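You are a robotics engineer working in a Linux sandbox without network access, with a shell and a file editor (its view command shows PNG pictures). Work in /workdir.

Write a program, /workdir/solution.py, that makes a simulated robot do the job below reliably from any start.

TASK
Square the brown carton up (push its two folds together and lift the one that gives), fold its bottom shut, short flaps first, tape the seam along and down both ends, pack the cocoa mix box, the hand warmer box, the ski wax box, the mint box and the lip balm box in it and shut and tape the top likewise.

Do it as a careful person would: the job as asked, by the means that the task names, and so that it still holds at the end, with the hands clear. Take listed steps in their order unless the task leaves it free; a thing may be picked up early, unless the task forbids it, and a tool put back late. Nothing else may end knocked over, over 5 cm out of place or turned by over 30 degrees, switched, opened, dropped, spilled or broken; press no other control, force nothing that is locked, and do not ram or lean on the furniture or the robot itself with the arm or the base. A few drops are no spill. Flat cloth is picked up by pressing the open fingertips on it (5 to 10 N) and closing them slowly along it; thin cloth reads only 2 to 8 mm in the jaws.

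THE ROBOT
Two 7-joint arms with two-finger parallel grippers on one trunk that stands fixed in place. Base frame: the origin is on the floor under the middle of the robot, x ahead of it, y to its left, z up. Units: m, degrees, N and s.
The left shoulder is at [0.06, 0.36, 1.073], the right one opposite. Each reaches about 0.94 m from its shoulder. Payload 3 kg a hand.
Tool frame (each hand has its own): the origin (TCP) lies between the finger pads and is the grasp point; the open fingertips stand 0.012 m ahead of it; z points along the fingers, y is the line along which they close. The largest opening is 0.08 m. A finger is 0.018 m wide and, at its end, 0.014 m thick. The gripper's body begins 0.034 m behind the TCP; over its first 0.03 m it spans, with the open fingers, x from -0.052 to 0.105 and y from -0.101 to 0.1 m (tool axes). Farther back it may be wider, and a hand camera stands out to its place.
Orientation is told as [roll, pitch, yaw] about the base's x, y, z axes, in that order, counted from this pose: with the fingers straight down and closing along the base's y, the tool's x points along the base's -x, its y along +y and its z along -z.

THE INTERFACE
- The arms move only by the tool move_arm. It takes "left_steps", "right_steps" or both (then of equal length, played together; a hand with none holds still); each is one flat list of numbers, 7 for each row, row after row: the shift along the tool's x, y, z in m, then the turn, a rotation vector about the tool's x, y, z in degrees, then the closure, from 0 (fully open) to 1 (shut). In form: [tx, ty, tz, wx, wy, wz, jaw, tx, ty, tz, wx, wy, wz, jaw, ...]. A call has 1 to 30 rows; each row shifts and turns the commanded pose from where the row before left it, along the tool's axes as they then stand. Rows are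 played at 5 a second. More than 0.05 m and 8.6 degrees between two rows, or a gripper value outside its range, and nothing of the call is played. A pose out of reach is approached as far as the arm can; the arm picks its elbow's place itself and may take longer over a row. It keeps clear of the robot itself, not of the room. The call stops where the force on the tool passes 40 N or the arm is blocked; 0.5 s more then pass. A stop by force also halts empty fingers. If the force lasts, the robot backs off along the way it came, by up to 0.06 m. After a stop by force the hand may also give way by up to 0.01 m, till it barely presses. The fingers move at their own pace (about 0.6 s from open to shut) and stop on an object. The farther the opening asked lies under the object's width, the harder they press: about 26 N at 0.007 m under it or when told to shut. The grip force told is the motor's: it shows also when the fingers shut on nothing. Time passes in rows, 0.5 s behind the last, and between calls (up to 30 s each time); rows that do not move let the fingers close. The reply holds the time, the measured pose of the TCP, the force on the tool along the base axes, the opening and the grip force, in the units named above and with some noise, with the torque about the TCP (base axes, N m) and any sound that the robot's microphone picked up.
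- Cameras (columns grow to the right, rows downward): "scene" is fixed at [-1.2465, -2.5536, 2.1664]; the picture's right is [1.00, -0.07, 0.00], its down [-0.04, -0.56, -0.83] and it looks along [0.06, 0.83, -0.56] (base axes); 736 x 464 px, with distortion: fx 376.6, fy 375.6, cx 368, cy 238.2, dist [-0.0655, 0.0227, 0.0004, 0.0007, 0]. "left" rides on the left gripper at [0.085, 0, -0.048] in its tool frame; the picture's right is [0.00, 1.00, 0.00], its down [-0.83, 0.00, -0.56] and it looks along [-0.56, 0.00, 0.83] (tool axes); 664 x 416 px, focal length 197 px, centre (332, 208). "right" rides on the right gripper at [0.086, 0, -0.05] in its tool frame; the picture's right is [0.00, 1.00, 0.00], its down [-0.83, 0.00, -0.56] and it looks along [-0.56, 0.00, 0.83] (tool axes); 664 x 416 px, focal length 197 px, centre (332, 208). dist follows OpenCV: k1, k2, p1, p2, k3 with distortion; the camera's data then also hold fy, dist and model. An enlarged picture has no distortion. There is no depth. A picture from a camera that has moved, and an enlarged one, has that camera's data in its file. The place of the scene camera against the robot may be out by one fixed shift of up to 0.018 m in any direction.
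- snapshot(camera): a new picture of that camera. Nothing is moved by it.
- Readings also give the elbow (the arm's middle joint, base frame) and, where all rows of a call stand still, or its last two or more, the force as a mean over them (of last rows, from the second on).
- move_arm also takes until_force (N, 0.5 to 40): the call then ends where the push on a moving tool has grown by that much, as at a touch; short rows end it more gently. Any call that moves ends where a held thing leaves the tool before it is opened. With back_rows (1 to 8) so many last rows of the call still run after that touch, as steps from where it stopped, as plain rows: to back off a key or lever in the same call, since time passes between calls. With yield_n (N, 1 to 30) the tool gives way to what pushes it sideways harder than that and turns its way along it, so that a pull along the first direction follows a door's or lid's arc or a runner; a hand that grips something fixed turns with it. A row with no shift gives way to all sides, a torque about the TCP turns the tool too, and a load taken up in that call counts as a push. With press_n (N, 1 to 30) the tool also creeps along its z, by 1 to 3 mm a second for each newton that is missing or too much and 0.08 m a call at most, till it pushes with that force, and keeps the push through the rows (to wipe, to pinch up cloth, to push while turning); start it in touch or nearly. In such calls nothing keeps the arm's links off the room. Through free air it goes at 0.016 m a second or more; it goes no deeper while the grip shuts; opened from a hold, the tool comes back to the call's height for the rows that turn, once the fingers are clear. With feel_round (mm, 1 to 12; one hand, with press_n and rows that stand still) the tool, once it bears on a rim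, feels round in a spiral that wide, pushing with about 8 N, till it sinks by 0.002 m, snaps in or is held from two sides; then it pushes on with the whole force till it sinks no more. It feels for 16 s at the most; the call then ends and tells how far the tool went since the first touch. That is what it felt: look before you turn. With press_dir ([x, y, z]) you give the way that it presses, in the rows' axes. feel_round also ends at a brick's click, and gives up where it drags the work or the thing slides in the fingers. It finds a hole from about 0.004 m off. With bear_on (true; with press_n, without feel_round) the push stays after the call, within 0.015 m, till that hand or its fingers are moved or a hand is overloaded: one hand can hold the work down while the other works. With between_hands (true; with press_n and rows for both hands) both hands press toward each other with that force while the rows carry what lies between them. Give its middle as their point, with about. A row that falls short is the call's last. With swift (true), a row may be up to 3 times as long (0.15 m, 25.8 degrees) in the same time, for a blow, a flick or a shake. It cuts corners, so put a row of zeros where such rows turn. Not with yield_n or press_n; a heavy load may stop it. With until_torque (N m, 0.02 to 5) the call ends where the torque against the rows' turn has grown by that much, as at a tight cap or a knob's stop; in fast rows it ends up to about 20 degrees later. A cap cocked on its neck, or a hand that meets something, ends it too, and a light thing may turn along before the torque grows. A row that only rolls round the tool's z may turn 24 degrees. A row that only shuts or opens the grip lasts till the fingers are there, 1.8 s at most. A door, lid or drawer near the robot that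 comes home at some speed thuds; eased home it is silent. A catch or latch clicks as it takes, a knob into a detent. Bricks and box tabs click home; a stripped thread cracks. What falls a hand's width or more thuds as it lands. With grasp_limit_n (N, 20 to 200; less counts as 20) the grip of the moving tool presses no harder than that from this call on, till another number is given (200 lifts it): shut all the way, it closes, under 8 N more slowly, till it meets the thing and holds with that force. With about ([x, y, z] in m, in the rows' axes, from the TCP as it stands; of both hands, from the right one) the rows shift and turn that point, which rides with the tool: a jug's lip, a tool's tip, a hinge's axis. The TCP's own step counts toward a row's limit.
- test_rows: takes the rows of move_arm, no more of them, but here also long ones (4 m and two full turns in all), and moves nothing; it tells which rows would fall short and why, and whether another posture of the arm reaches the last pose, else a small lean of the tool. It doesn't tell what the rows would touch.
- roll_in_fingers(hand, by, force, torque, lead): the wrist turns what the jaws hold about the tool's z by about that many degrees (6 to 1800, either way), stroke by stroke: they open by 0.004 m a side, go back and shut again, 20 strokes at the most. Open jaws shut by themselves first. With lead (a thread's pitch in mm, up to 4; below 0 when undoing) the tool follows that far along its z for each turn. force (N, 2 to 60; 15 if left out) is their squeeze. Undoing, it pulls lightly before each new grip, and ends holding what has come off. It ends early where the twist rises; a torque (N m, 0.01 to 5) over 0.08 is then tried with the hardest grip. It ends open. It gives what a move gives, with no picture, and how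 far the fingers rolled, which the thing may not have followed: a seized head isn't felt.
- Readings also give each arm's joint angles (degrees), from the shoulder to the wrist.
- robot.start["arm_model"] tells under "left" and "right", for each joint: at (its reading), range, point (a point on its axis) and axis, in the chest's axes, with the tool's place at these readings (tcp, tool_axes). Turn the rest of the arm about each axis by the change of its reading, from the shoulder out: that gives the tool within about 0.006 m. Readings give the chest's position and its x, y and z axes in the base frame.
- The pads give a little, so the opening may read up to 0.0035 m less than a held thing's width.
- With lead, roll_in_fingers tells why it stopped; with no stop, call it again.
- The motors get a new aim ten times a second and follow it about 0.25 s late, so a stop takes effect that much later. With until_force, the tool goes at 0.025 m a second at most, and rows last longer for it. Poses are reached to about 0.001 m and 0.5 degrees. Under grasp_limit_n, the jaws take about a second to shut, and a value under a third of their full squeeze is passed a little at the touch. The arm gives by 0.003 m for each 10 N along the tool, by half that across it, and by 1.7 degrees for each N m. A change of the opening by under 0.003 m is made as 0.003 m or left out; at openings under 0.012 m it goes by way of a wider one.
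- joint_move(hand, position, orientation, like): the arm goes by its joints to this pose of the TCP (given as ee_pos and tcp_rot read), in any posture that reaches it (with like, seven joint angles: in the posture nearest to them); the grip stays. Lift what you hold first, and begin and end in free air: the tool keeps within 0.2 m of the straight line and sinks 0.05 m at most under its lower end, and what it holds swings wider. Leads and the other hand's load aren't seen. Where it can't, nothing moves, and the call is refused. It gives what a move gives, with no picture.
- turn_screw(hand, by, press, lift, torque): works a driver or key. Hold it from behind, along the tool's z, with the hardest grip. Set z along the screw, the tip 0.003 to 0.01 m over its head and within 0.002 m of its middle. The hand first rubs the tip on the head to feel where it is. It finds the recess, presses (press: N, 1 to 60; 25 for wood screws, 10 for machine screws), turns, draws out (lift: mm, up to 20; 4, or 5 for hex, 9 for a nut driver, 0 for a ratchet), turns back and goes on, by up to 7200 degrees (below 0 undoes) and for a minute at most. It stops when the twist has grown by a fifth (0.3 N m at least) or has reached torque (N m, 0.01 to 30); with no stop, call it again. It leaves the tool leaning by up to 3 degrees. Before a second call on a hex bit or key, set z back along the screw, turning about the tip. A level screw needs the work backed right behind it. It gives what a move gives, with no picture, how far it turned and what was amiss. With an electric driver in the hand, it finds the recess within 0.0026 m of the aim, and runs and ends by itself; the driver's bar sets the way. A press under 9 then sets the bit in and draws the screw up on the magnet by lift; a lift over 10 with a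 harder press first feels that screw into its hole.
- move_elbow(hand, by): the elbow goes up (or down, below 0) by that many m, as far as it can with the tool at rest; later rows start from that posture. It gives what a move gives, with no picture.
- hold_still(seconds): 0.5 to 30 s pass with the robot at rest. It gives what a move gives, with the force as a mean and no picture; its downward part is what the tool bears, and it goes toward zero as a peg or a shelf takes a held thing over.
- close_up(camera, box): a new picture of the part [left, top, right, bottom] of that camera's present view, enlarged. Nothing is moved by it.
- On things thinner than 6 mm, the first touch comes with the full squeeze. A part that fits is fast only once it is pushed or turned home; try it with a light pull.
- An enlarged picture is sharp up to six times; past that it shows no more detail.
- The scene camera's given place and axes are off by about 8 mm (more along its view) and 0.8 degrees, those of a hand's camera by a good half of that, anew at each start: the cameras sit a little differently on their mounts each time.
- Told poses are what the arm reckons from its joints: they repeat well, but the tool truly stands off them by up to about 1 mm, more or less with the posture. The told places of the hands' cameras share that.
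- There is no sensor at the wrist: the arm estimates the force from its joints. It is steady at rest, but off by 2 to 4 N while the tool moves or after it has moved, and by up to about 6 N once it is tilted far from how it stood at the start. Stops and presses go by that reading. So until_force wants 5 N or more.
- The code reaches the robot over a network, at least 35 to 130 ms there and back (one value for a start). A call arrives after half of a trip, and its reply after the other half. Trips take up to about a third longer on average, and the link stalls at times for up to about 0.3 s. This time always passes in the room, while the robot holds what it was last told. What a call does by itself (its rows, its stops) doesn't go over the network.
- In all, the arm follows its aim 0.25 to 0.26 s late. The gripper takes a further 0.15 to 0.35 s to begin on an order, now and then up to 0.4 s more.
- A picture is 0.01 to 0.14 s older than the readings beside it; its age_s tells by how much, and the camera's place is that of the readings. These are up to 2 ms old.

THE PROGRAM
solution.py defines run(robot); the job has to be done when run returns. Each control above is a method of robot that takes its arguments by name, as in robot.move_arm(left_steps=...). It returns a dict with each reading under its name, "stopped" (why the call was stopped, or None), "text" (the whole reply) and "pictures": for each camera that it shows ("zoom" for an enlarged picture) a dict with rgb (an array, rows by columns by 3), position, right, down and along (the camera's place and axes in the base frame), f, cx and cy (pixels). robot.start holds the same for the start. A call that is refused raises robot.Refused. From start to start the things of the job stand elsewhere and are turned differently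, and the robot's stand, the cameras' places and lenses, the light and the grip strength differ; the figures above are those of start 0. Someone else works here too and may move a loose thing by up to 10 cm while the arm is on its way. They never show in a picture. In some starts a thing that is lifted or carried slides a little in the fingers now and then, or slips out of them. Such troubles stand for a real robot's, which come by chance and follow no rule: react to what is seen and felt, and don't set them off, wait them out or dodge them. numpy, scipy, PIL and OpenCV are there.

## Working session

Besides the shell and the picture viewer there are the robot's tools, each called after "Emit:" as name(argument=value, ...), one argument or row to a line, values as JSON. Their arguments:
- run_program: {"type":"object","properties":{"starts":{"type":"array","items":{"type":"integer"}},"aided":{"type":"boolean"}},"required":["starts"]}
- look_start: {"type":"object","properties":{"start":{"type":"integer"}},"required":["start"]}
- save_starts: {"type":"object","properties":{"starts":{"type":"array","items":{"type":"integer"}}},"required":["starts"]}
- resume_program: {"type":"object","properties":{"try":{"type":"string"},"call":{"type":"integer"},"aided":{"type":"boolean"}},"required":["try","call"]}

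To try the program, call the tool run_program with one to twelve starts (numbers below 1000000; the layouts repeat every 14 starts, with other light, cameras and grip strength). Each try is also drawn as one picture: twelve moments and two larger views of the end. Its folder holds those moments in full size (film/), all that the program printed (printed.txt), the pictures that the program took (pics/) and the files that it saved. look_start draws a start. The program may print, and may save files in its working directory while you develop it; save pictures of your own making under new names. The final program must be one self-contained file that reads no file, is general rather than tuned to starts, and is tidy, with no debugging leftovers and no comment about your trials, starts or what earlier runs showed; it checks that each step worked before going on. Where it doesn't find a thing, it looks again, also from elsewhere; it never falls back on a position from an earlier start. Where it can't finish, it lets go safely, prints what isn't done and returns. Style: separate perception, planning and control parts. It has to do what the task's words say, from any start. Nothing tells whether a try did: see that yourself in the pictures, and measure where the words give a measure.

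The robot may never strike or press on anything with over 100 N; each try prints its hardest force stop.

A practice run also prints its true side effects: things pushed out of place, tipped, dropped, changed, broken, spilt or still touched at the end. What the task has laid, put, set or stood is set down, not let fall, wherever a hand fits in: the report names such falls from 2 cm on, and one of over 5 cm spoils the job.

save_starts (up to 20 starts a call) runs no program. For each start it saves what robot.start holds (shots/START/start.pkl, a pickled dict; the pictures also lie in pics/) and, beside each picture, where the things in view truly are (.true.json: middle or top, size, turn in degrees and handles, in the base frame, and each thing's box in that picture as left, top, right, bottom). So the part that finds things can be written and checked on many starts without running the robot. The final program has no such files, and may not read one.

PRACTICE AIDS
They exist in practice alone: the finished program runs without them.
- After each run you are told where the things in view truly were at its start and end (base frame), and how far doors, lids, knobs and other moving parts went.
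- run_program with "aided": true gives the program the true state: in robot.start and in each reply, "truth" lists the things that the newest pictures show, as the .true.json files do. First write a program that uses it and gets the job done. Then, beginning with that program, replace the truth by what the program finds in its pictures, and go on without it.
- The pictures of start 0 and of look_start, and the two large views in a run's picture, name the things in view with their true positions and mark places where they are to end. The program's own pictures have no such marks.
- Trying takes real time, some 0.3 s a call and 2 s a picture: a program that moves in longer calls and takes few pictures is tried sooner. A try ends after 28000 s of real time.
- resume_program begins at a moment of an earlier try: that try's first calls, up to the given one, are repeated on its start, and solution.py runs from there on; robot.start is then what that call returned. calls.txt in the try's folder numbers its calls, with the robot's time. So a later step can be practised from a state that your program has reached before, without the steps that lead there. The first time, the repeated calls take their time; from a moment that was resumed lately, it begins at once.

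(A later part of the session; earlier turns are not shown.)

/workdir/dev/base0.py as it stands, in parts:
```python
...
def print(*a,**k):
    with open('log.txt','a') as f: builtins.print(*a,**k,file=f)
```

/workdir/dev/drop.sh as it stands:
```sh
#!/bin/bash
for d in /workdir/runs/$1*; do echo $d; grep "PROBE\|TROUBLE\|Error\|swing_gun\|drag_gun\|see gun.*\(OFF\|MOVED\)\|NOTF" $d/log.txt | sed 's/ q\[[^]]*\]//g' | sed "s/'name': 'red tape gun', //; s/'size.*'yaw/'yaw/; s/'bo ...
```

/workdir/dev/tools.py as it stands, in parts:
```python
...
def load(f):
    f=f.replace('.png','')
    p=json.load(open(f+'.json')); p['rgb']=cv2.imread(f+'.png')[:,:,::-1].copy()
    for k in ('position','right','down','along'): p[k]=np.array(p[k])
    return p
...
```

Emit:
run_program(
  starts=[29,30,32,33,34,37,40,41],
  aided=true,
)

```text
start 29: the program ran to its end; ended at 1317 s after 624 calls; force stops 3, the hardest at 40 N; side effects: none; picture: runs/078_start29/film.png
truly, at the start (base frame, m): brown carton middle [0.713, -0.087, 0.742], turned -101.0 degrees; cocoa mix box middle [0.849, 0.264, 0.758], turned -6.0 degrees; brown carton inside top [0.669, -0.079, 0.818], turned -101.0 degrees; hand warmer box middle [0.692, 0.3, 0.758], turned -97.0 degrees; ski wax box middle [0.732, 0.169, 0.754], turned -167.0 degrees; mint box middle [0.666, -0.411, 0.752], turned -19.0 degrees; lip balm box middle [0.867, -0.255, 0.751], turned 98.0 degrees; brown carton back bottom flap middle [0.597, -0.218, 0.751], turned to 0.0 degrees (shut 90.0, open 0.0); brown carton back wall middle [0.685, -0.234, 0.751], turned to 178.0 degrees (shut 90.0, open 0.0); brown carton back top flap middle [0.772, -0.251, 0.751], turned to 0.0 degrees (shut 90.0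, open 0.0); brown carton left bottom flap middle [0.636, -0.037, 0.748], turned to 0.0 degrees (shut 90.0, open 0.0); brown carton front bottom flap middle [0.625, -0.07, 0.742], turned to 0.0 degrees (shut 90.0, open 0.0); brown carton left wall middle [0.719, -0.052, 0.748], turned to 2.0 degrees (shut 90.0, open 0.0); brown carton front top flap middle [0.8, -0.103, 0.742], turned to 0.0 degrees (shut 90.0, open 0.0); brown carton left top flap middle [0.803, -0.068, 0.748], turned to 0.0 degrees (shut 90.0, open 0.0); red tape gun middle [0.8, -0.545, 0.769], turned 3.0 degrees
truly, at the end (base frame, m): brown carton middle [0.681, 0.014, 0.866], turned 165.0 degrees; cocoa mix box middle [0.849, 0.264, 0.758], turned -6.0 degrees; brown carton inside top [0.662, -0.06, 0.911], turned 165.0 degrees; hand warmer box middle [0.692, 0.3, 0.758], turned -97.0 degrees; ski wax box middle [0.74, 0.172, 0.754], turned 60.0 degrees; mint box middle [0.663, -0.449, 0.752], turned 2.0 degrees; lip balm box middle [0.854, -0.402, 0.751], turned 121.0 degrees; red tape gun middle [0.862, -0.499, 0.769], turned -73.0 degrees; brown carton front bottom flap middle [0.672, -0.023, 0.917], turned to 90.2 degrees (shut 90.0, open 0.0); brown carton right bottom flap middle [0.588, -0.042, 0.913], turned to 89.9 degrees (shut 90.0, open 0.0); brown carton right wall middle [0.551, -0.031, 0.866], turned to 87.8 degrees (shut 90.0, open 0.0); brown carton back bottom flap middle [0.647, -0.096, 0.917], turned to 90.2 degrees (shut 90.0, open 0.0); brown carton front top flap middle [0.681, 0.014, 0.778], turned to 0.7 degrees (shut 90.0, open 0.0); brown carton back wall middle [0.637, -0.133, 0.866], turned to 92.2 degrees (shut 90.0, open 0.0); brown carton right top flap middle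 [0.551, -0.031, 0.782], turned to 0.0 degrees (shut 90.0, open 0.0)
truly, parts that move: brown carton back bottom flap turns from 90 (shut) to 0 (open) degrees: 0 at the start, -121.9 to 90.3 on the way, 90.2 at the end; brown carton back wall turns from 90 (shut) to 0 (open) degrees: 178 at the start, 45 to 178 on the way, 92.2 at the end; brown carton back top flap turns from 90 (shut) to 0 (open) degrees: 0 at the start, -2.3 to 3.1 on the way, 0.9 at the end; brown carton left bottom flap turns from 90 (shut) to 0 (open) degrees: 0 at the start, 0 to 101.3 on the way, 89.9 at the end; brown carton front bottom flap turns from 90 (shut) to 0 (open) degrees: 0 at the start, -121.5 to 90.4 on the way, 90.2 at the end; brown carton left wall turns from 90 (shut) to 0 (open) degrees: 2 at the start, 2 to 135 on the way, 87.8 at the end; brown carton front top flap turns from 90 (shut) to 0 (open) degrees: 0 at the start, -1.6 to 0.8 on the way, 0.7 at the end; brown carton left top flap turns from 90 (shut) to 0 (open) degrees: 0 at the start, 0 to 0 on the way, 0 at the end
Trying to find the things: stopped in row 7 (left hand): the force on the tool passed its limit at 40 N (the readings are from after the stop); the commanded pose is now the measured one.
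Trying to return: the work does not stay where it is seen.
Trying to return: stopped in row 4 (right hand): the force on the tool passed its limit at 40 N (the readings are from after the stop); the commanded pose is now the measured one.
Trying to return: the work does not stay where it is seen.

start 30: the program ran to its end; ended at 725 s after 340 calls; force stops 0; side effects: none; picture: runs/078_start30/film.png
truly, at the start (base frame, m): cocoa mix box middle [0.808, 0.173, 0.758], turned 16.0 degrees; brown carton inside top [0.694, 0.0, 0.818], turned -94.0 degrees; hand warmer box middle [0.797, 0.358, 0.758], turned 83.0 degrees; ski wax box middle [0.679, 0.273, 0.754], turned 168.0 degrees; mint box middle [0.651, -0.326, 0.752], turned 24.0 degrees; lip balm box middle [0.773, -0.325, 0.751], turned 139.0 degrees; brown carton back bottom flap middle [0.64, -0.147, 0.751], turned to 0.0 degrees (shut 90.0, open 0.0); brown carton back wall middle [0.729, -0.153, 0.751], turned to 178.0 degrees (shut 90.0, open 0.0); brown carton back top flap middle [0.818, -0.159, 0.751], turned to 0.0 degrees (shut 90.0, open 0.0); brown carton left bottom flap middle [0.656, 0.037, 0.748], turned to 0.0 degrees (shut 90.0, open 0.0); red tape gun middle [0.834, -0.474, 0.769], turned -12.0 degrees; brown carton front bottom flap middle [0.65, 0.003, 0.742], turned to 0.0 degrees (shut 90.0, open 0.0); brown carton left wall middle [0.741, 0.032, 0.748], turned to 2.0 degrees (shut 90.0, open 0.0)
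truly, at the end (base frame, m): brown carton middle [0.686, 0.016, 0.866], turned 165.0 degrees; cocoa mix box middle [0.816, 0.174, 0.758], turned -31.0 degrees; brown carton inside top [0.667, -0.058, 0.911], turned 165.0 degrees; hand warmer box middle [0.797, 0.358, 0.758], turned 83.0 degrees; ski wax box middle [0.679, 0.273, 0.754], turned 168.0 degrees; mint box middle [0.64, -0.326, 0.752], turned 179.0 degrees; lip balm box middle [0.766, -0.351, 0.751], turned 180.0 degrees; brown carton back wall middle [0.641, -0.131, 0.866], turned to 92.4 degrees (shut 90.0, open 0.0); brown carton back bottom flap middle [0.651, -0.094, 0.917], turned to 90.3 degrees (shut 90.0, open 0.0); brown carton front bottom flap middle [0.676, -0.021, 0.917], turned to 90.3 degrees (shut 90.0, open 0.0); brown carton right bottom flap middle [0.592, -0.04, 0.913], turned to 90.0 degrees (shut 90.0, open 0.0); brown carton right wall middle [0.556, -0.029, 0.866], turned to 87.6 degrees (shut 90.0, open 0.0); brown carton left bottom flap middle [0.735, -0.075, 0.913], turned to 90.0 degrees (shut 90.0, open 0.0); brown carton back top flap middle [0.641, -0.131, 0.778], turned to 0.5 degrees (shut 90.0, open 0.0); brown carton front top flap middle [0.686, 0.015, 0.778], turned to 1.6 degrees (shut 90.0, open 0.0); brown carton right top flap middle [0.556, -0.029, 0.782], turned to 0.0 degrees (shut 90.0, open 0.0)
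truly, parts that move: brown carton back bottom flap turns from 90 (shut) to 0 (open) degrees: 0 at the start, -125.7 to 90.3 on the way, 90.3 at the end; brown carton back wall turns from 90 (shut) to 0 (open) degrees: 178 at the start, 45 to 178 on the way, 92.4 at the end; brown carton back top flap turns from 90 (shut) to 0 (open) degrees: 0 at the start, -2.1 to 2.3 on the way, 0.5 at the end; brown carton left bottom flap turns from 90 (shut) to 0 (open) degrees: 0 at the start, 0 to 104.2 on the way, 90 at the end; brown carton front bottom flap turns from 90 (shut) to 0 (open) degrees: 0 at the start, -120.1 to 90.4 on the way, 90.3 at the end; brown carton left wall turns from 90 (shut) to 0 (open) degrees: 2 at the start, 2 to 135 on the way, 87.6 at the end; brown carton left top flap turns from 90 (shut) to 0 (open) degrees: 0 at the start, 0 to 0 on the way, 0 at the end; brown carton front top flap turns from 90 (shut) to 0 (open) degrees: 0 at the start, -0.2 to 1.8 on the way, 1.6 at the end
Trying to tape the bottom: the tape was not heard to go on in one piece.
Trying to tape the bottom: the tape was not heard to go on in one piece.
Trying to tape the bottom: the tape was not heard to go on in one piece.
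Not done: tape the bottom; put the tape gun back from the bottom; exp.

start 32: the program ran to its end; ended at 1433 s after 699 calls; force stops 3, the hardest at 40 N; side effects: none; picture: runs/078_start32/film.png
truly, at the start (base frame, m): cocoa mix box middle [0.884, 0.185, 0.758], turned 113.0 degrees; brown carton inside top [0.677, -0.024, 0.818], turned -102.0 degrees; hand warmer box middle [0.758, 0.17, 0.758], turned -166.0 degrees; ski wax box middle [0.665, 0.261, 0.754], turned -163.0 degrees; mint box middle [0.653, -0.345, 0.752], turned 127.0 degrees; lip balm box middle [0.859, -0.377, 0.751], turned 153.0 degrees; brown carton left bottom flap middle [0.644, 0.019, 0.748], turned to 0.0 degrees (shut 90.0, open 0.0); brown carton back bottom flap middle [0.603, -0.161, 0.751], turned to 0.0 degrees (shut 90.0, open 0.0); brown carton front bottom flap middle [0.633, -0.015, 0.742], turned to 0.0 degrees (shut 90.0, open 0.0); brown carton left wall middle [0.727, 0.002, 0.748], turned to 2.0 degrees (shut 90.0, open 0.0); brown carton back wall middle [0.69, -0.179, 0.751], turned to 178.0 degrees (shut 90.0, open 0.0); brown carton back top flap middle [0.777, -0.198, 0.751], turned to 0.0 degrees (shut 90.0, open 0.0); brown carton left top flap middle [0.811, -0.016, 0.748], turned to 0.0 degrees (shut 90.0, open 0.0); brown carton front top flap middle [0.807, -0.051, 0.742], turned to 0.0 degrees (shut 90.0, open 0.0)
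truly, at the end (base frame, m): brown carton middle [0.683, 0.013, 0.866], turned 166.0 degrees; cocoa mix box middle [0.815, 0.304, 0.758], turned 90.0 degrees; brown carton inside top [0.664, -0.061, 0.911], turned 166.0 degrees; hand warmer box middle [0.758, 0.17, 0.758], turned -166.0 degrees; ski wax box middle [0.665, 0.261, 0.754], turned -163.0 degrees; mint box middle [0.588, -0.423, 0.752], turned 125.0 degrees; lip balm box middle [0.839, -0.438, 0.751], turned 145.0 degrees; red tape gun middle [0.818, -0.535, 0.769], turned -13.0 degrees; brown carton front bottom flap middle [0.674, -0.024, 0.917], turned to 90.2 degrees (shut 90.0, open 0.0); brown carton right bottom flap middle [0.592, -0.043, 0.913], turned to 89.9 degrees (shut 90.0, open 0.0); brown carton right wall middle [0.555, -0.034, 0.866], turned to 89.8 degrees (shut 90.0, open 0.0); brown carton front top flap middle [0.683, 0.013, 0.778], turned to 0.3 degrees (shut 90.0, open 0.0); brown carton back bottom flap middle [0.654, -0.099, 0.917], turned to 90.2 degrees (shut 90.0, open 0.0); brown carton right top flap middle [0.556, -0.033, 0.782], turned to 0.1 degrees (shut 90.0, open 0.0); brown carton back wall middle [0.645, -0.136, 0.866], turned to 90.2 degrees (shut 90.0, open 0.0); brown carton back top flap middle [0.645, -0.135, 0.778], turned to 0.9 degrees (shut 90.0, open 0.0)
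truly, parts that move: brown carton left bottom flap turns from 90 (shut) to 0 (open) degrees: 0 at the start, 0 to 102.3 on the way, 89.9 at the end; brown carton back bottom flap turns from 90 (shut) to 0 (open) degrees: 0 at the start, -126.5 to 90.3 on the way, 90.2 at the end; brown carton front bottom flap turns from 90 (shut) to 0 (open) degrees: 0 at the start, -119 to 90.4 on the way, 90.2 at the end; brown carton left wall turns from 90 (shut) to 0 (open) degrees: 2 at the start, 2 to 135 on the way, 89.8 at the end; brown carton back wall turns from 90 (shut) to 0 (open) degrees: 178 at the start, 45 to 178 on the way, 90.2 at the end; brown carton back top flap turns from 90 (shut) to 0 (open) degrees: 0 at the start, -1.5 to 2.1 on the way, 0.9 at the end; brown carton left top flap turns from 90 (shut) to 0 (open) degrees: 0 at the start, 0 to 0 on the way, 0 at the end; brown carton front top flap turns from 90 (shut) to 0 (open) degrees: 0 at the start, -0.2 to 1.5 on the way, 0.3 at the end
Trying to take: the work does not stay where it is seen.
Trying to return: stopped in row 3 (right hand): the force on the tool passed its limit at 40 N (the readings are from after the stop); the commanded pose is now the measured one.
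Trying to take: stopped in row 13 (right hand): the force on the tool passed its limit at 40 N (the readings are from after the stop); the commanded pose is now the measured one.

start 33: the program ran to its end; ended at 1307 s after 624 calls; force stops 1, the hardest at 40 N; side effects: none; picture: runs/078_start33/film.png
truly, at the start (base frame, m): brown carton middle [0.722, -0.046, 0.742], turned -89.0 degrees; cocoa mix box middle [0.803, 0.141, 0.758], turned 126.0 degrees; brown carton inside top [0.678, -0.047, 0.818], turned -89.0 degrees; hand warmer box middle [0.748, 0.326, 0.758], turned 120.0 degrees; ski wax box middle [0.673, 0.176, 0.754], turned -122.0 degrees; mint box middle [0.762, -0.386, 0.752], turned -169.0 degrees; lip balm box middle [0.857, -0.359, 0.751], turned 71.0 degrees; brown carton back bottom flap middle [0.637, -0.198, 0.751], turned to 0.0 degrees (shut 90.0, open 0.0); brown carton back wall middle [0.725, -0.196, 0.751], turned to 178.0 degrees (shut 90.0, open 0.0); red tape gun middle [0.712, -0.542, 0.769], turned 4.0 degrees; brown carton back top flap middle [0.814, -0.194, 0.751], turned to 0.0 degrees (shut 90.0, open 0.0); brown carton front bottom flap middle [0.634, -0.048, 0.742], turned to 0.0 degrees (shut 90.0, open 0.0); brown carton left bottom flap middle [0.637, -0.013, 0.748], turned to 0.0 degrees (shut 90.0, open 0.0); brown carton left wall middle [0.722, -0.011, 0.748], turned to 2.0 degrees (shut 90.0, open 0.0); brown carton front top flap middle [0.811, -0.045, 0.742], turned to 0.0 degrees (shut 90.0, open 0.0)
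truly, at the end (base frame, m): brown carton middle [0.68, 0.015, 0.866], turned 166.0 degrees; cocoa mix box middle [0.766, 0.102, 0.758], turned -90.0 degrees; brown carton inside top [0.662, -0.06, 0.911], turned 166.0 degrees; hand warmer box middle [0.748, 0.326, 0.758], turned 120.0 degrees; ski wax box middle [0.673, 0.176, 0.754], turned -122.0 degrees; mint box middle [0.586, -0.478, 0.752], turned 127.0 degrees; lip balm box middle [0.902, -0.536, 0.751], turned 15.0 degrees; red tape gun middle [0.733, -0.537, 0.769], turned 3.0 degrees; brown carton front bottom flap middle [0.671, -0.022, 0.917], turned to 90.3 degrees (shut 90.0, open 0.0); brown carton right bottom flap middle [0.59, -0.042, 0.913], turned to 90.0 degrees (shut 90.0, open 0.0); brown carton right wall middle [0.553, -0.033, 0.866], turned to 89.7 degrees (shut 90.0, open 0.0); brown carton front top flap middle [0.68, 0.014, 0.778], turned to 0.7 degrees (shut 90.0, open 0.0); brown carton back bottom flap middle [0.651, -0.097, 0.917], turned to 90.2 degrees (shut 90.0, open 0.0); brown carton back wall middle [0.642, -0.134, 0.866], turned to 90.3 degrees (shut 90.0, open 0.0); brown carton back top flap middle [0.642, -0.133, 0.778], turned to 1.3 degrees (shut 90.0, open 0.0); brown carton right top flap middle [0.553, -0.032, 0.782], turned to 0.1 degrees (shut 90.0, open 0.0)
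truly, parts that move: brown carton back bottom flap turns from 90 (shut) to 0 (open) degrees: 0 at the start, -120.3 to 90.3 on the way, 90.2 at the end; brown carton back wall turns from 90 (shut) to 0 (open) degrees: 178 at the start, 45 to 178 on the way, 90.3 at the end; brown carton back top flap turns from 90 (shut) to 0 (open) degrees: 0 at the start, -2.2 to 3 on the way, 1.3 at the end; brown carton front bottom flap turns from 90 (shut) to 0 (open) degrees: 0 at the start, -124.4 to 90.4 on the way, 90.3 at the end; brown carton left bottom flap turns from 90 (shut) to 0 (open) degrees: 0 at the start, 0 to 98.7 on the way, 90 at the end; brown carton left wall turns from 90 (shut) to 0 (open) degrees: 2 at the start, 2 to 135 on the way, 89.7 at the end; brown carton front top flap turns from 90 (shut) to 0 (open) degrees: 0 at the start, -0.2 to 2 on the way, 0.7 at the end; brown carton left top flap turns from 90 (shut) to 0 (open) degrees: 0 at the start, 0 to 0 on the way, 0 at the end
Trying to take: the cocoa mix box is not in the fingers.
Trying to return: stopped in row 3 (right hand): the force on the tool passed its limit at 40 N (the readings are from after the stop); the commanded pose is now the measured one.
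Trying to return: the tape gun does not lie where it belongs.
Trying to return: the tape gun does not lie where it belongs.

start 34: the program ran to its end; ended at 1166 s after 492 calls; force stops 2, the hardest at 40 N; side effects: parcel gun on the floor; picture: runs/078_start34/film.png
truly, at the start (base frame, m): cocoa mix box middle [0.863, 0.242, 0.758], turned 4.0 degrees; brown carton inside top [0.669, 0.093, 0.818], turned -106.0 degrees; hand warmer box middle [0.724, 0.287, 0.758], turned 5.0 degrees; ski wax box middle [0.594, 0.288, 0.754], turned 97.0 degrees; mint box middle [0.751, -0.291, 0.752], turned 48.0 degrees; lip balm box middle [0.892, -0.193, 0.751], turned -94.0 degrees; brown carton back wall middle [0.67, -0.064, 0.751], turned to 178.0 degrees (shut 90.0, open 0.0); brown carton back bottom flap middle [0.585, -0.039, 0.751], turned to 0.0 degrees (shut 90.0, open 0.0); brown carton back top flap middle [0.756, -0.088, 0.751], turned to 0.0 degrees (shut 90.0, open 0.0); brown carton front bottom flap middle [0.627, 0.105, 0.742], turned to 0.0 degrees (shut 90.0, open 0.0); brown carton front top flap middle [0.798, 0.056, 0.742], turned to 0.0 degrees (shut 90.0, open 0.0); brown carton left wall middle [0.722, 0.114, 0.748], turned to 2.0 degrees (shut 90.0, open 0.0); brown carton left bottom flap middle [0.641, 0.138, 0.748], turned to 0.0 degrees (shut 90.0, open 0.0); brown carton left top flap middle [0.804, 0.09, 0.748], turned to 0.0 degrees (shut 90.0, open 0.0); red tape gun middle [0.711, -0.431, 0.769], turned 6.0 degrees; leaflet middle [1.055, -0.1, 0.873], turned -92.0 degrees
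truly, at the end (base frame, m): brown carton middle [0.68, 0.012, 0.866], turned 165.0 degrees; cocoa mix box middle [0.863, 0.242, 0.758], turned 4.0 degrees; brown carton inside top [0.66, -0.062, 0.911], turned 165.0 degrees; hand warmer box middle [0.724, 0.287, 0.758], turned 5.0 degrees; ski wax box middle [0.594, 0.288, 0.754], turned 97.0 degrees; mint box middle [0.905, -0.3, 0.752], turned -132.0 degrees; lip balm box middle [0.639, -0.34, 0.751], turned 101.0 degrees; brown carton left bottom flap middle [0.729, -0.079, 0.913], turned to 90.1 degrees (shut 90.0, open 0.0); brown carton front bottom flap middle [0.67, -0.024, 0.917], turned to 90.3 degrees (shut 90.0, open 0.0); brown carton back bottom flap middle [0.645, -0.098, 0.917], turned to 90.4 degrees (shut 90.0, open 0.0); brown carton left wall middle [0.765, -0.09, 0.866], turned to 87.8 degrees (shut 90.0, open 0.0); brown carton back wall middle [0.635, -0.134, 0.866], turned to 92.2 degrees (shut 90.0, open 0.0); brown carton right bottom flap middle [0.586, -0.043, 0.913], turned to 90.0 degrees (shut 90.0, open 0.0); brown carton front top flap middle [0.68, 0.012, 0.778], turned to 0.2 degrees (shut 90.0, open 0.0); brown carton left top flap middle [0.765, -0.09, 0.782], turned to 0.0 degrees (shut 90.0, open 0.0); brown carton right wall middle [0.549, -0.032, 0.866], turned to 87.8 degrees (shut 90.0, open 0.0)
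truly, parts that move: brown carton back wall turns from 90 (shut) to 0 (open) degrees: 178 at the start, 45 to 178 on the way, 92.2 at the end; brown carton back bottom flap turns from 90 (shut) to 0 (open) degrees: 0 at the start, -124.1 to 90.4 on the way, 90.4 at the end; brown carton back top flap turns from 90 (shut) to 0 (open) degrees: 0 at the start, -2.4 to 3.7 on the way, 1.4 at the end; brown carton front bottom flap turns from 90 (shut) to 0 (open) degrees: 0 at the start, -123.9 to 90.4 on the way, 90.3 at the end; brown carton front top flap turns from 90 (shut) to 0 (open) degrees: 0 at the start, -0.3 to 2.1 on the way, 0.2 at the end; brown carton left wall turns from 90 (shut) to 0 (open) degrees: 2 at the start, 2 to 135 on the way, 87.8 at the end; brown carton left bottom flap turns from 90 (shut) to 0 (open) degrees: 0 at the start, 0 to 103.1 on the way, 90.1 at the end; brown carton left top flap turns from 90 (shut) to 0 (open) degrees: 0 at the start, 0 to 0 on the way, 0 at the end
Trying to return: stopped in row 8 (right hand): the force on the tool passed its limit at 40 N (the readings are from after the stop); the commanded pose is now the measured one.
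Trying to return: stopped in row 8 (right hand): the force on the tool passed its limit at 40 N (the readings are from after the stop); the commanded pose is now the measured one.
Trying to return: the tape gun is not seen.
Trying to return: the tape gun is not seen.
Trying to return: the tape gun is not seen.

start 37: the program ran to its end; ended at 825 s after 385 calls; force stops 1, the hardest at 40 N; side effects: none; picture: runs/078_start37/film.png
truly, at the start (base frame, m): cocoa mix box middle [0.899, 0.164, 0.758], turned 90.0 degrees; brown carton inside top [0.672, 0.02, 0.818], turned -93.0 degrees; hand warmer box middle [0.608, 0.223, 0.758], turned -82.0 degrees; ski wax box middle [0.784, 0.203, 0.754], turned -53.0 degrees; mint box middle [0.71, -0.298, 0.752], turned 3.0 degrees; lip balm box middle [0.838, -0.31, 0.751], turned 138.0 degrees; brown carton right bottom flap middle [0.622, -0.163, 0.744], turned to -0.0 degrees (shut 90.0, open 0.0); brown carton back bottom flap middle [0.62, -0.128, 0.751], turned to 0.0 degrees (shut 90.0, open 0.0); brown carton left bottom flap middle [0.634, 0.057, 0.748], turned to 0.0 degrees (shut 90.0, open 0.0); brown carton front bottom flap middle [0.628, 0.022, 0.742], turned to 0.0 degrees (shut 90.0, open 0.0); brown carton back wall middle [0.709, -0.133, 0.751], turned to 178.0 degrees (shut 90.0, open 0.0); brown carton left wall middle [0.719, 0.052, 0.748], turned to 2.0 degrees (shut 90.0, open 0.0); brown carton back top flap middle [0.797, -0.137, 0.751], turned to 0.0 degrees (shut 90.0, open 0.0); brown carton left top flap middle [0.803, 0.048, 0.748], turned to 0.0 degrees (shut 90.0, open 0.0); red tape gun middle [0.716, -0.469, 0.769], turned 11.0 degrees
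truly, at the end (base frame, m): brown carton middle [0.667, 0.017, 0.866], turned 166.0 degrees; cocoa mix box middle [0.815, 0.318, 0.758], turned 170.0 degrees; brown carton inside top [0.648, -0.057, 0.911], turned 166.0 degrees; hand warmer box middle [0.608, 0.223, 0.758], turned -82.0 degrees; ski wax box middle [0.816, 0.199, 0.754], turned 90.0 degrees; mint box middle [0.643, -0.356, 0.752], turned 2.0 degrees; lip balm box middle [0.838, -0.31, 0.751], turned 138.0 degrees; brown carton back wall middle [0.624, -0.13, 0.866], turned to 92.2 degrees (shut 90.0, open 0.0); brown carton back bottom flap middle [0.633, -0.093, 0.917], turned to 90.2 degrees (shut 90.0, open 0.0); brown carton front bottom flap middle [0.657, -0.02, 0.917], turned to 90.2 degrees (shut 90.0, open 0.0); brown carton right bottom flap middle [0.574, -0.04, 0.913], turned to 89.9 degrees (shut 90.0, open 0.0); brown carton right wall middle [0.537, -0.029, 0.866], turned to 87.8 degrees (shut 90.0, open 0.0); brown carton left bottom flap middle [0.717, -0.073, 0.913], turned to 89.9 degrees (shut 90.0, open 0.0); brown carton back top flap middle [0.624, -0.129, 0.778], turned to 1.3 degrees (shut 90.0, open 0.0); brown carton front top flap middle [0.667, 0.017, 0.778], turned to 0.4 degrees (shut 90.0, open 0.0); brown carton left wall middle [0.754, -0.084, 0.866], turned to 87.8 degrees (shut 90.0, open 0.0)
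truly, parts that move: brown carton right bottom flap turns from 90 (shut) to 0 (open) degrees: -0 at the start, -0 to 104.3 on the way, 89.9 at the end; brown carton back bottom flap turns from 90 (shut) to 0 (open) degrees: 0 at the start, -122.7 to 90.3 on the way, 90.2 at the end; brown carton left bottom flap turns from 90 (shut) to 0 (open) degrees: 0 at the start, 0 to 106.3 on the way, 89.9 at the end; brown carton front bottom flap turns from 90 (shut) to 0 (open) degrees: 0 at the start, -121.9 to 90.4 on the way, 90.2 at the end; brown carton back wall turns from 90 (shut) to 0 (open) degrees: 178 at the start, 45 to 178 on the way, 92.2 at the end; brown carton left wall turns from 90 (shut) to 0 (open) degrees: 2 at the start, 2 to 135 on the way, 87.8 at the end; brown carton back top flap turns from 90 (shut) to 0 (open) degrees: 0 at the start, -1.9 to 2.6 on the way, 1.3 at the end; brown carton left top flap turns from 90 (shut) to 0 (open) degrees: 0 at the start, -0.7 to 0 on the way, -0.7 at the end
Trying to make room for the carton: the ski wax box is not in the fingers.
Trying to return: the tape gun cannot be handled where it lies.
Trying to return: the tape gun cannot be handled where it lies.
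Trying to return: the tape gun cannot be handled where it lies.

start 40: the program ran to its end; ended at 906 s after 412 calls; force stops 0; side effects: none; picture: runs/078_start40/film.png
truly, at the start (base frame, m): brown carton middle [0.727, -0.023, 0.742], turned -112.0 degrees; cocoa mix box middle [0.89, 0.274, 0.758], turned 105.0 degrees; brown carton inside top [0.686, -0.006, 0.818], turned -112.0 degrees; hand warmer box middle [0.656, 0.341, 0.758], turned 40.0 degrees; ski wax box middle [0.691, 0.203, 0.754], turned 26.0 degrees; mint box middle [0.601, -0.346, 0.752], turned -3.0 degrees; lip balm box middle [0.907, -0.227, 0.751], turned -168.0 degrees; brown carton back bottom flap middle [0.589, -0.128, 0.751], turned to 0.0 degrees (shut 90.0, open 0.0); brown carton back wall middle [0.671, -0.162, 0.751], turned to 178.0 degrees (shut 90.0, open 0.0); brown carton right bottom flap middle [0.579, -0.162, 0.744], turned to -0.0 degrees (shut 90.0, open 0.0); brown carton back top flap middle [0.754, -0.195, 0.751], turned to 0.0 degrees (shut 90.0, open 0.0); brown carton front bottom flap middle [0.645, 0.011, 0.742], turned to 0.0 degrees (shut 90.0, open 0.0); brown carton left bottom flap middle [0.661, 0.042, 0.748], turned to 0.0 degrees (shut 90.0, open 0.0); brown carton left wall middle [0.74, 0.01, 0.748], turned to 2.0 degrees (shut 90.0, open 0.0); brown carton front top flap middle [0.81, -0.056, 0.742], turned to 0.0 degrees (shut 90.0, open 0.0); brown carton left top flap middle [0.819, -0.022, 0.748], turned to 0.0 degrees (shut 90.0, open 0.0)
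truly, at the end (base frame, m): brown carton middle [0.682, 0.018, 0.866], turned 167.0 degrees; cocoa mix box middle [0.814, 0.274, 0.758], turned 180.0 degrees; brown carton inside top [0.665, -0.057, 0.911], turned 167.0 degrees; hand warmer box middle [0.656, 0.341, 0.758], turned 40.0 degrees; ski wax box middle [0.691, 0.203, 0.754], turned 26.0 degrees; mint box middle [0.601, -0.346, 0.752], turned -3.0 degrees; lip balm box middle [0.74, -0.209, 0.751], turned 13.0 degrees; brown carton front bottom flap middle [0.674, -0.02, 0.917], turned to 90.3 degrees (shut 90.0, open 0.0); brown carton left bottom flap middle [0.737, -0.074, 0.913], turned to 90.0 degrees (shut 90.0, open 0.0); brown carton back bottom flap middle [0.656, -0.095, 0.917], turned to 90.3 degrees (shut 90.0, open 0.0); brown carton back wall middle [0.648, -0.132, 0.866], turned to 90.0 degrees (shut 90.0, open 0.0); brown carton left wall middle [0.774, -0.082, 0.866], turned to 90.0 degrees (shut 90.0, open 0.0); brown carton front top flap middle [0.682, 0.018, 0.778], turned to 0.2 degrees (shut 90.0, open 0.0); brown carton right wall middle [0.556, -0.032, 0.866], turned to 90.0 degrees (shut 90.0, open 0.0); brown carton back top flap middle [0.648, -0.131, 0.778], turned to 1.2 degrees (shut 90.0, open 0.0); brown carton left top flap middle [0.773, -0.082, 0.782], turned to 1.2 degrees (shut 90.0, open 0.0)
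truly, parts that move: brown carton back bottom flap turns from 90 (shut) to 0 (open) degrees: 0 at the start, -121.8 to 90.3 on the way, 90.3 at the end; brown carton back wall turns from 90 (shut) to 0 (open) degrees: 178 at the start, 45 to 178 on the way, 90 at the end; brown carton right bottom flap turns from 90 (shut) to 0 (open) degrees: -0 at the start, -0 to 104.4 on the way, 90 at the end; brown carton back top flap turns from 90 (shut) to 0 (open) degrees: 0 at the start, -1.9 to 2.5 on the way, 1.2 at the end; brown carton front bottom flap turns from 90 (shut) to 0 (open) degrees: 0 at the start, -122.6 to 90.4 on the way, 90.3 at the end; brown carton left bottom flap turns from 90 (shut) to 0 (open) degrees: 0 at the start, 0 to 102.4 on the way, 90 at the end; brown carton left wall turns from 90 (shut) to 0 (open) degrees: 2 at the start, 2 to 135 on the way, 90 at the end; brown carton front top flap turns from 90 (shut) to 0 (open) degrees: 0 at the start, -0.7 to 2.1 on the way, 0.2 at the end
Trying to take: stopped in row 5 (right hand): the held thing left the tool; the commanded pose is now the measured one.
Trying to return: stopped in row 11 (right hand): the held thing left the tool; the commanded pose is now the measured one.
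Trying to return: stopped in row 5 (right hand): the held thing left the tool; the commanded pose is now the measured one.
Trying to return: the tape gun cannot be handled where it lies.
Trying to return: the tape gun is not seen.
Trying to return: the tape gun is not seen.

start 41: the program ran to its end; ended at 638 s after 245 calls; force stops 0; side effects: none; picture: runs/078_start41/film.png
truly, at the start (base frame, m): cocoa mix box middle [0.866, 0.187, 0.758], turned -17.0 degrees; brown carton inside top [0.687, 0.005, 0.818], turned -99.0 degrees; hand warmer box middle [0.672, 0.302, 0.758], turned -157.0 degrees; ski wax box middle [0.636, 0.188, 0.754], turned 47.0 degrees; mint box middle [0.763, -0.333, 0.752], turned -29.0 degrees; lip balm box middle [0.881, -0.3, 0.751], turned -141.0 degrees; brown carton back bottom flap middle [0.619, -0.136, 0.751], turned to 0.0 degrees (shut 90.0, open 0.0); brown carton back wall middle [0.707, -0.15, 0.751], turned to 178.0 degrees (shut 90.0, open 0.0); brown carton left bottom flap middle [0.652, 0.046, 0.748], turned to 0.0 degrees (shut 90.0, open 0.0); brown carton front bottom flap middle [0.643, 0.012, 0.742], turned to 0.0 degrees (shut 90.0, open 0.0); brown carton left wall middle [0.736, 0.033, 0.748], turned to 2.0 degrees (shut 90.0, open 0.0); brown carton back top flap middle [0.795, -0.164, 0.751], turned to 0.0 degrees (shut 90.0, open 0.0)
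truly, at the end (base frame, m): brown carton middle [0.679, 0.015, 0.866], turned 165.0 degrees; cocoa mix box middle [0.866, 0.187, 0.758], turned -17.0 degrees; brown carton inside top [0.66, -0.059, 0.911], turned 165.0 degrees; hand warmer box middle [0.672, 0.302, 0.758], turned -157.0 degrees; ski wax box middle [0.636, 0.188, 0.754], turned 47.0 degrees; mint box middle [0.765, -0.344, 0.752], turned -23.0 degrees; lip balm box middle [0.881, -0.3, 0.751], turned -141.0 degrees; brown carton front bottom flap middle [0.67, -0.022, 0.917], turned to 90.3 degrees (shut 90.0, open 0.0); brown carton left bottom flap middle [0.731, -0.078, 0.913], turned to 90.0 degrees (shut 90.0, open 0.0); brown carton back bottom flap middle [0.65, -0.097, 0.917], turned to 90.3 degrees (shut 90.0, open 0.0); red tape gun middle [0.751, -0.239, 0.837], turned -90.0 degrees; brown carton left wall middle [0.768, -0.088, 0.866], turned to 89.8 degrees (shut 90.0, open 0.0); brown carton back wall middle [0.64, -0.134, 0.866], turned to 90.2 degrees (shut 90.0, open 0.0); brown carton front top flap middle [0.679, 0.014, 0.778], turned to 1.2 degrees (shut 90.0, open 0.0); brown carton left top flap middle [0.768, -0.088, 0.782], turned to 0.0 degrees (shut 90.0, open 0.0); brown carton back top flap middle [0.64, -0.134, 0.778], turned to 0.1 degrees (shut 90.0, open 0.0)
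truly, parts that move: brown carton back bottom flap turns from 90 (shut) to 0 (open) degrees: 0 at the start, -127.1 to 90.3 on the way, 90.3 at the end; brown carton back wall turns from 90 (shut) to 0 (open) degrees: 178 at the start, 45 to 178 on the way, 90.2 at the end; brown carton left bottom flap turns from 90 (shut) to 0 (open) degrees: 0 at the start, 0 to 102 on the way, 90 at the end; brown carton front bottom flap turns from 90 (shut) to 0 (open) degrees: 0 at the start, -117.5 to 90.5 on the way, 90.3 at the end; brown carton left wall turns from 90 (shut) to 0 (open) degrees: 2 at the start, 2 to 135 on the way, 89.8 at the end; brown carton back top flap turns from 90 (shut) to 0 (open) degrees: 0 at the start, -2 to 2.1 on the way, 0.1 at the end; brown carton left top flap turns from 90 (shut) to 0 (open) degrees: 0 at the start, 0 to 0 on the way, 0 at the end; brown carton front top flap turns from 90 (shut) to 0 (open) degrees: 0 at the start, -0.8 to 2.7 on the way, 1.2 at the end
Trying to return: the right arm cannot reach a pose.
Trying to return: the tape gun is not seen.
Trying to return: the tape gun is not seen.
```

```bash
cd /workdir; f='s/ [bflr][BT]-*[0-9]*//g; s/ [lb] wall[0-9]*//; s/ q\[[^]]*\]//g; s/rip, /r/g'; sed -n '/== tape the bottom/,/== recover/p' runs/078_start30/log.txt | sed -n '/take_hold>grip/,/TROUBLE/p' | head -42 | sed "$f" | cut -c1-150; echo; grep -m1 -B7 "TROUBLE find" runs/078_start29/log.txt | sed 's/ [bflr][BT]-*[0-9]*//g' | cut -c1-220
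```

```text
  148 t332.8 take_hold>grip r[806,-484,761]F[0,0,2]w22 [681,12,866]164/90
  149 t333.9 is_holding>wait  [681,12,866]164/90
  150 t335.4 take_gun>take_hold r[805,-484,810]F[-2,1,-5]w22 [681,12,866]164/90
  151 t336.6 tape>lay_strip l[584,-40,934]F[-4,3,24]w54 [681,11,866]164/90
  152 t341.6 lay_strip>travel r[668,-214,1072]F[-2,0,-5]w22 [681,11,866]164/90
  153 t344.2 tape_far_wall>guide r[843,-106,1126]F[-2,-1,-6]w22 [681,11,866]164/90
   see held [154]: tape gun[794,-107,957] yaw-178.1 tilt88 ag0.84 moved[1,-1,6][-1,-2,0]  
  155 t347.1 tape_far_wall>guide r[864,-112,1029]F[-2,-1,-5]w22 [681,11,866]164/90
  156 t348.5 press_roller>press r[862,-111,1030]F[-1,0,-6]w22 [681,11,866]164/90
  157 t349.9 press_roller>press r[861,-111,1029]F[-2,0,-6]w22 [681,11,866]164/90
  158 t351.2 press_roller>press r[859,-110,1030]F[0,-1,-5]w22 [681,11,866]164/90
  159 t352.6 press_roller>press r[857,-110,1030]F[-1,0,-4]w22 [681,11,866]164/90
  160 t354.0 press_roller>press r[855,-109,1030]F[0,0,-4]w22 [681,11,866]164/90
  161 t355.3 press_roller>press r[854,-109,1030]F[3,-1,-6]w22 [681,11,866]164/90
  162 t356.7 press_roller>press r[852,-109,1029]F[2,0,-6]w22 [681,11,866]164/90 heard: rip
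  163 t357.9 tape_far_wall>guide r[851,-109,1035]F[1,-1,-6]w22 [681,11,866]164/90
  164 t360.1 tape_far_wall>guide r[848,-108,1072]F[2,-2,-6]w22 [681,11,866]164/90
  165 t364.6 tape_seam>guide r[778,-86,1112]F[-1,-1,-6]w22 [681,11,866]164/90
  166 t366.0 press_roller>press r[778,-86,1110]F[-2,-2,-5]w22 [681,11,866]164/90
  167 t367.3 press_roller>press r[778,-86,1108]F[-2,-1,-5]w22 [681,11,866]164/90
  168 t368.7 press_roller>press r[778,-86,1106]F[-2,0,-3]w22 [681,11,866]164/90
  169 t370.1 press_roller>press r[778,-86,1106]F[-1,-1,3]w22 [681,11,866]164/90 heard: snap, rip
  170 t374.6 tape_seam>guide r[670,-55,1106]F[1,0,4]w22 [681,11,866]164/90 heard: rrrip
  171 t376.4 sounds_of>tape_seam l[577,-36,973]F[1,0,1]w55 [681,12,866]164/90
  172 t381.1 sounds_of>tape_seam l[674,-11,947]F[2,1,1]w80 [681,12,866]164/90
  173 t382.6 sounds_of>tape_seam l[673,-11,933]F[-1,1,23]w80 [681,12,866]164/90
  174 t389.2 tape_seam>guide r[476,1,1082]F[-2,-1,1]w22 [681,12,866]164/90 heard: rrrrip
  175 t395.2 tape_seam>guide r[370,32,950]F[-2,-2,-4]w22 [681,12,866]164/90 heard: rip
  176 t396.5 press_roller>press r[372,32,950]F[-2,-2,-5]w22 [681,12,866]164/90
  177 t397.9 press_roller>press r[374,31,950]F[-2,-1,-4]w22 [681,12,866]164/90
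  178 t399.3 press_roller>press r[375,30,950]F[-2,0,-5]w22 [682,12,866]164/90
  179 t400.6 press_roller>press r[376,31,950]F[-4,1,-5]w22 [682,12,866]164/90
  180 t402.0 press_roller>press r[377,31,949]F[-8,2,-5]w22 [682,12,866]164/90
  181 t403.4 press_roller>press r[378,30,950]F[-9,3,-4]w22 [683,11,866]164/90
  182 t405.7 tape_near_wall>guide r[381,29,912]F[-8,2,-4]w23 [683,12,866]164/90 heard: rip
  183 t408.7 tape_near_wall>guide r[464,5,1024]F[-2,1,-5]w24 [683,12,866]164/90
  184 t410.1 press_roller>press r[466,4,1025]F[-2,1,-5]w24 [683,12,866]164/90
  185 t411.4 press_roller>press r[468,3,1024]F[-2,0,-6]w24 [683,12,866]164/90
  186 t413.0 press_roller>press r[470,3,1025]F[-3,0,-6]w24 [683,12,866]164/90
  187 t414.4 press_roller>press r[472,2,1025]F[-2,-1,-6]w24 [683,12,866]164/90
  188 t419.3 lay_strip>guide r[668,-212,1074]F[-1,0,-5]w24 [683,12,866]164/90 heard: snap
  189 t421.1 tape>lay_strip l[682,18,1002]F[0,2,-1]w80 [683,14,866]164/90

   see box [11, 12]: hand warmer box[695,302,759] yaw80.5 tilt0 ag0.80 4s 
   see box [11, 12]: ski wax box[733,169,755] yaw12.3 tilt0 ag0.97  
   see box [11, 12]: mint box[666,-410,753] yaw157.2 tilt0 ag0.92  
   see box [11, 12]: lip balm box[868,-256,752] yaw96.6 tilt0 ag0.99  
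  13 t31.0 feel_table>travel l[579,200,802]F[-2,2,1]w0 q[11,27,6,128,-5,26,21]  [713,-87,742]-101/0
  14 t32.6 survey>feel_table l[580,199,768]F[0,1,0]w0 q[10,32,6,126,-7,23,22]  [713,-87,742]-101/0
  15 t34.5 survey>feel_table l[579,199,753]F[-1,0,0]w0 q[11,34,6,126,-8,21,23]  [713,-87,742]-101/0 stops so far: 1, the hardest at 40 N stopped in row 7 (left hand): the force on the tool passed its limit at 40 N (the r
TROUBLE find the things stopped in row 7 (left hand): the force on the tool passed its limit at 40 N (the readings are from after the stop); the commanded pose is now the measured one
```

```bash
cd /workdir; f='s/ [bflr][BT]-*[0-9]*//g; s/ [lb] wall[0-9]*//; s/ q\[[^]]*\]//g; s/rip, /r/g; s/ t[0-9.]* / /; s/press_roller>//; s/,866\]//; s/\/90//'; sed -n '/== recover/,$p' runs/078_start30/log.txt | grep "press\|tape_\|see held\|lay_strip>guide" | grep -v sounds_of | sed "$f" | cut -c1-110; python3 - <<'EOF'
import pickle,glob
for d in sorted(glob.glob('/workdir/runs/07[058]*')):
    D=pickle.load(open(d+'/dev.pkl','rb')); print(d[-10:],max(s['reading']['right_grasp_force'] for s in D['shots']),end='; ')
EOF
```

```text
  225 tape_far_wall>guide r[845,-102,1125]F[-2,-1,-4]w22 [683,12164
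   see held [226]: tape gun[795,-105,957] yaw-170.5 tilt88 ag0.86 moved[1,-1,7][-1,-2,0]  
  227 tape_far_wall>guide r[867,-107,1028]F[-1,-1,-5]w22 [683,12164
  228 press r[865,-106,1029]F[-2,0,-5]w22 [683,12164
  229 press r[863,-106,1029]F[-1,0,-6]w22 [683,12164
  230 press r[861,-105,1028]F[-2,0,-5]w22 [683,12164
  231 press r[859,-104,1029]F[-1,0,-6]w22 [683,12164
  232 press r[858,-104,1029]F[0,-4,-5]w22 [683,12164
  233 press r[856,-104,1028]F[3,-2,-5]w22 [683,12164
  234 press r[855,-104,1028]F[3,-3,-4]w22 [683,12164 heard: rip
  235 tape_far_wall>guide r[853,-104,1034]F[2,-2,-5]w22 [683,12164
  236 tape_far_wall>guide r[851,-103,1070]F[2,0,-5]w22  [683,12164
  237 tape_seam>guide r[780,-83,1111]F[-1,0,-5]w22  [683,12164 heard: snap, rip
  238 press r[780,-83,1109]F[-2,-1,-5]w22  [683,12164
  239 press r[780,-83,1107]F[-2,0,-4]w22  [683,12164
  240 press r[780,-83,1105]F[-1,-1,0]w22  [683,12164
  241 press r[780,-82,1105]F[-1,-1,3]w22  [683,12164
  242 press r[780,-82,1105]F[-3,-2,6]w22  [683,12164
  243 tape_seam>guide r[672,-54,1105]F[0,0,8]w22  [683,12164 heard: rrrip
  247 tape_seam>guide r[478,0,1080]F[0,-1,3]w22 [683,13164 heard: rrrrip
  248 tape_seam>guide r[370,30,950]F[-2,-1,-3]w22 [683,12164
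  249 press r[373,30,950]F[-2,0,-4]w22 [683,12164
  250 press r[374,29,950]F[-2,-2,-4]w22 [683,12164
  251 press r[376,28,950]F[-1,-2,-4]w22 [683,12164
  252 press r[378,27,949]F[-1,1,-3]w22 [683,12164
  253 press r[378,27,950]F[-5,2,-4]w22 [684,12165 heard: rip
  254 tape_near_wall>guide r[380,27,912]F[-9,2,-4]w22 [685,13165 heard: rip
  255 tape_near_wall>guide r[463,4,1024]F[-3,-2,-4]w24 [685,13165
  256 press r[465,4,1024]F[-2,0,-4]w24 [685,13165
  257 press r[467,3,1024]F[-3,-2,-4]w24 [685,13165
  258 press r[469,2,1024]F[-2,0,-4]w24 [685,13165
  259 press r[471,2,1023]F[-2,-1,-5]w24 [685,13165
  260 lay_strip>guide r[672,-211,1072]F[0,1,-4]w23 [685,13165 heard: snap
  297 tape_far_wall>guide r[849,-102,1125]F[-1,-2,-6]w22  [685,13165
   see held [298]: tape gun[800,-102,957] yaw176.8 tilt89 ag0.82 moved[1,-1,4][0,-1,0]  
  299 tape_far_wall>guide r[869,-107,1028]F[-2,-1,-5]w22  [685,13165
  300 press r[868,-107,1028]F[-1,0,-5]w22  [685,13165
  301 press r[866,-106,1028]F[0,0,-4]w22 [685,13165
  302 press r[864,-105,1028]F[0,2,-5]w22 [685,13165
  303 press r[862,-104,1028]F[0,1,-4]w22 [685,13165
  304 press r[861,-104,1028]F[0,0,-4]w22 [685,13165
  305 press r[860,-104,1028]F[1,-2,-4]w22 [685,13165
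  306 press r[857,-104,1028]F[2,-2,-4]w22 [685,13165 heard: rip
  307 tape_far_wall>guide r[856,-104,1034]F[1,-1,-5]w22  [685,13165
  308 tape_far_wall>guide r[854,-103,1070]F[2,-2,-4]w22  [685,13165
  309 tape_seam>guide r[784,-83,1110]F[-1,-1,-6]w22  [685,13165
  310 press r[784,-83,1108]F[-1,1,-4]w22  [685,13165
  311 press r[783,-83,1107]F[-1,-1,-4]w22  [685,13165
  312 press r[783,-83,1106]F[-1,-1,1]w22  [685,13165 heard: snap, rip
  313 tape_seam>guide r[675,-54,1106]F[1,0,2]w22  [685,13165 heard: rrrip
  317 tape_seam>guide r[481,0,1084]F[-1,1,2]w22 [685,13165 heard: rrrrip
  318 tape_seam>guide r[374,29,951]F[0,-1,-6]w22 [685,13165
  319 press r[376,29,951]F[0,-3,-5]w22 [685,13165
  320 press r[377,29,950]F[0,0,-4]w22 [685,13165
  321 press r[379,28,951]F[-2,-2,-5]w22 [685,13165
  322 press r[380,28,951]F[-5,-1,-4]w22 [685,13165 heard: rip
  323 tape_near_wall>guide r[382,28,913]F[-9,0,-4]w22 [686,13165 heard: rip
  324 tape_near_wall>guide r[465,4,1025]F[-1,-1,-5]w24 [687,14165
  325 press r[467,5,1024]F[-1,1,-4]w24 [687,14165
  326 press r[468,4,1025]F[0,-1,-4]w24 [687,14165
  327 press r[470,4,1025]F[-1,-1,-6]w24 [687,14165
  328 press r[472,3,1024]F[-1,0,-4]w24 [687,14165
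  329 lay_strip>guide r[676,-211,1071]F[-2,1,-4]w23 [687,14165 heard: snap
70_start13 25.0; 70_start14 36.3; 70_start20 17.5; 70_start21 30.3; 70_start23 36.6; 70_start26 42.8; 75_start15 41.1; 75_start16 38.4; 75_start17 18.6; 75_start18 43.3; 75_start19 27.1; 75_start20 28.4; 78_start29 37.0; 78_start30 21.2; 78_start32 42.2; 78_start33 31.0; 78_start34 34.6; 78_start37 32.7; 78_start40 41.3; 78_start41 37.0; 
```

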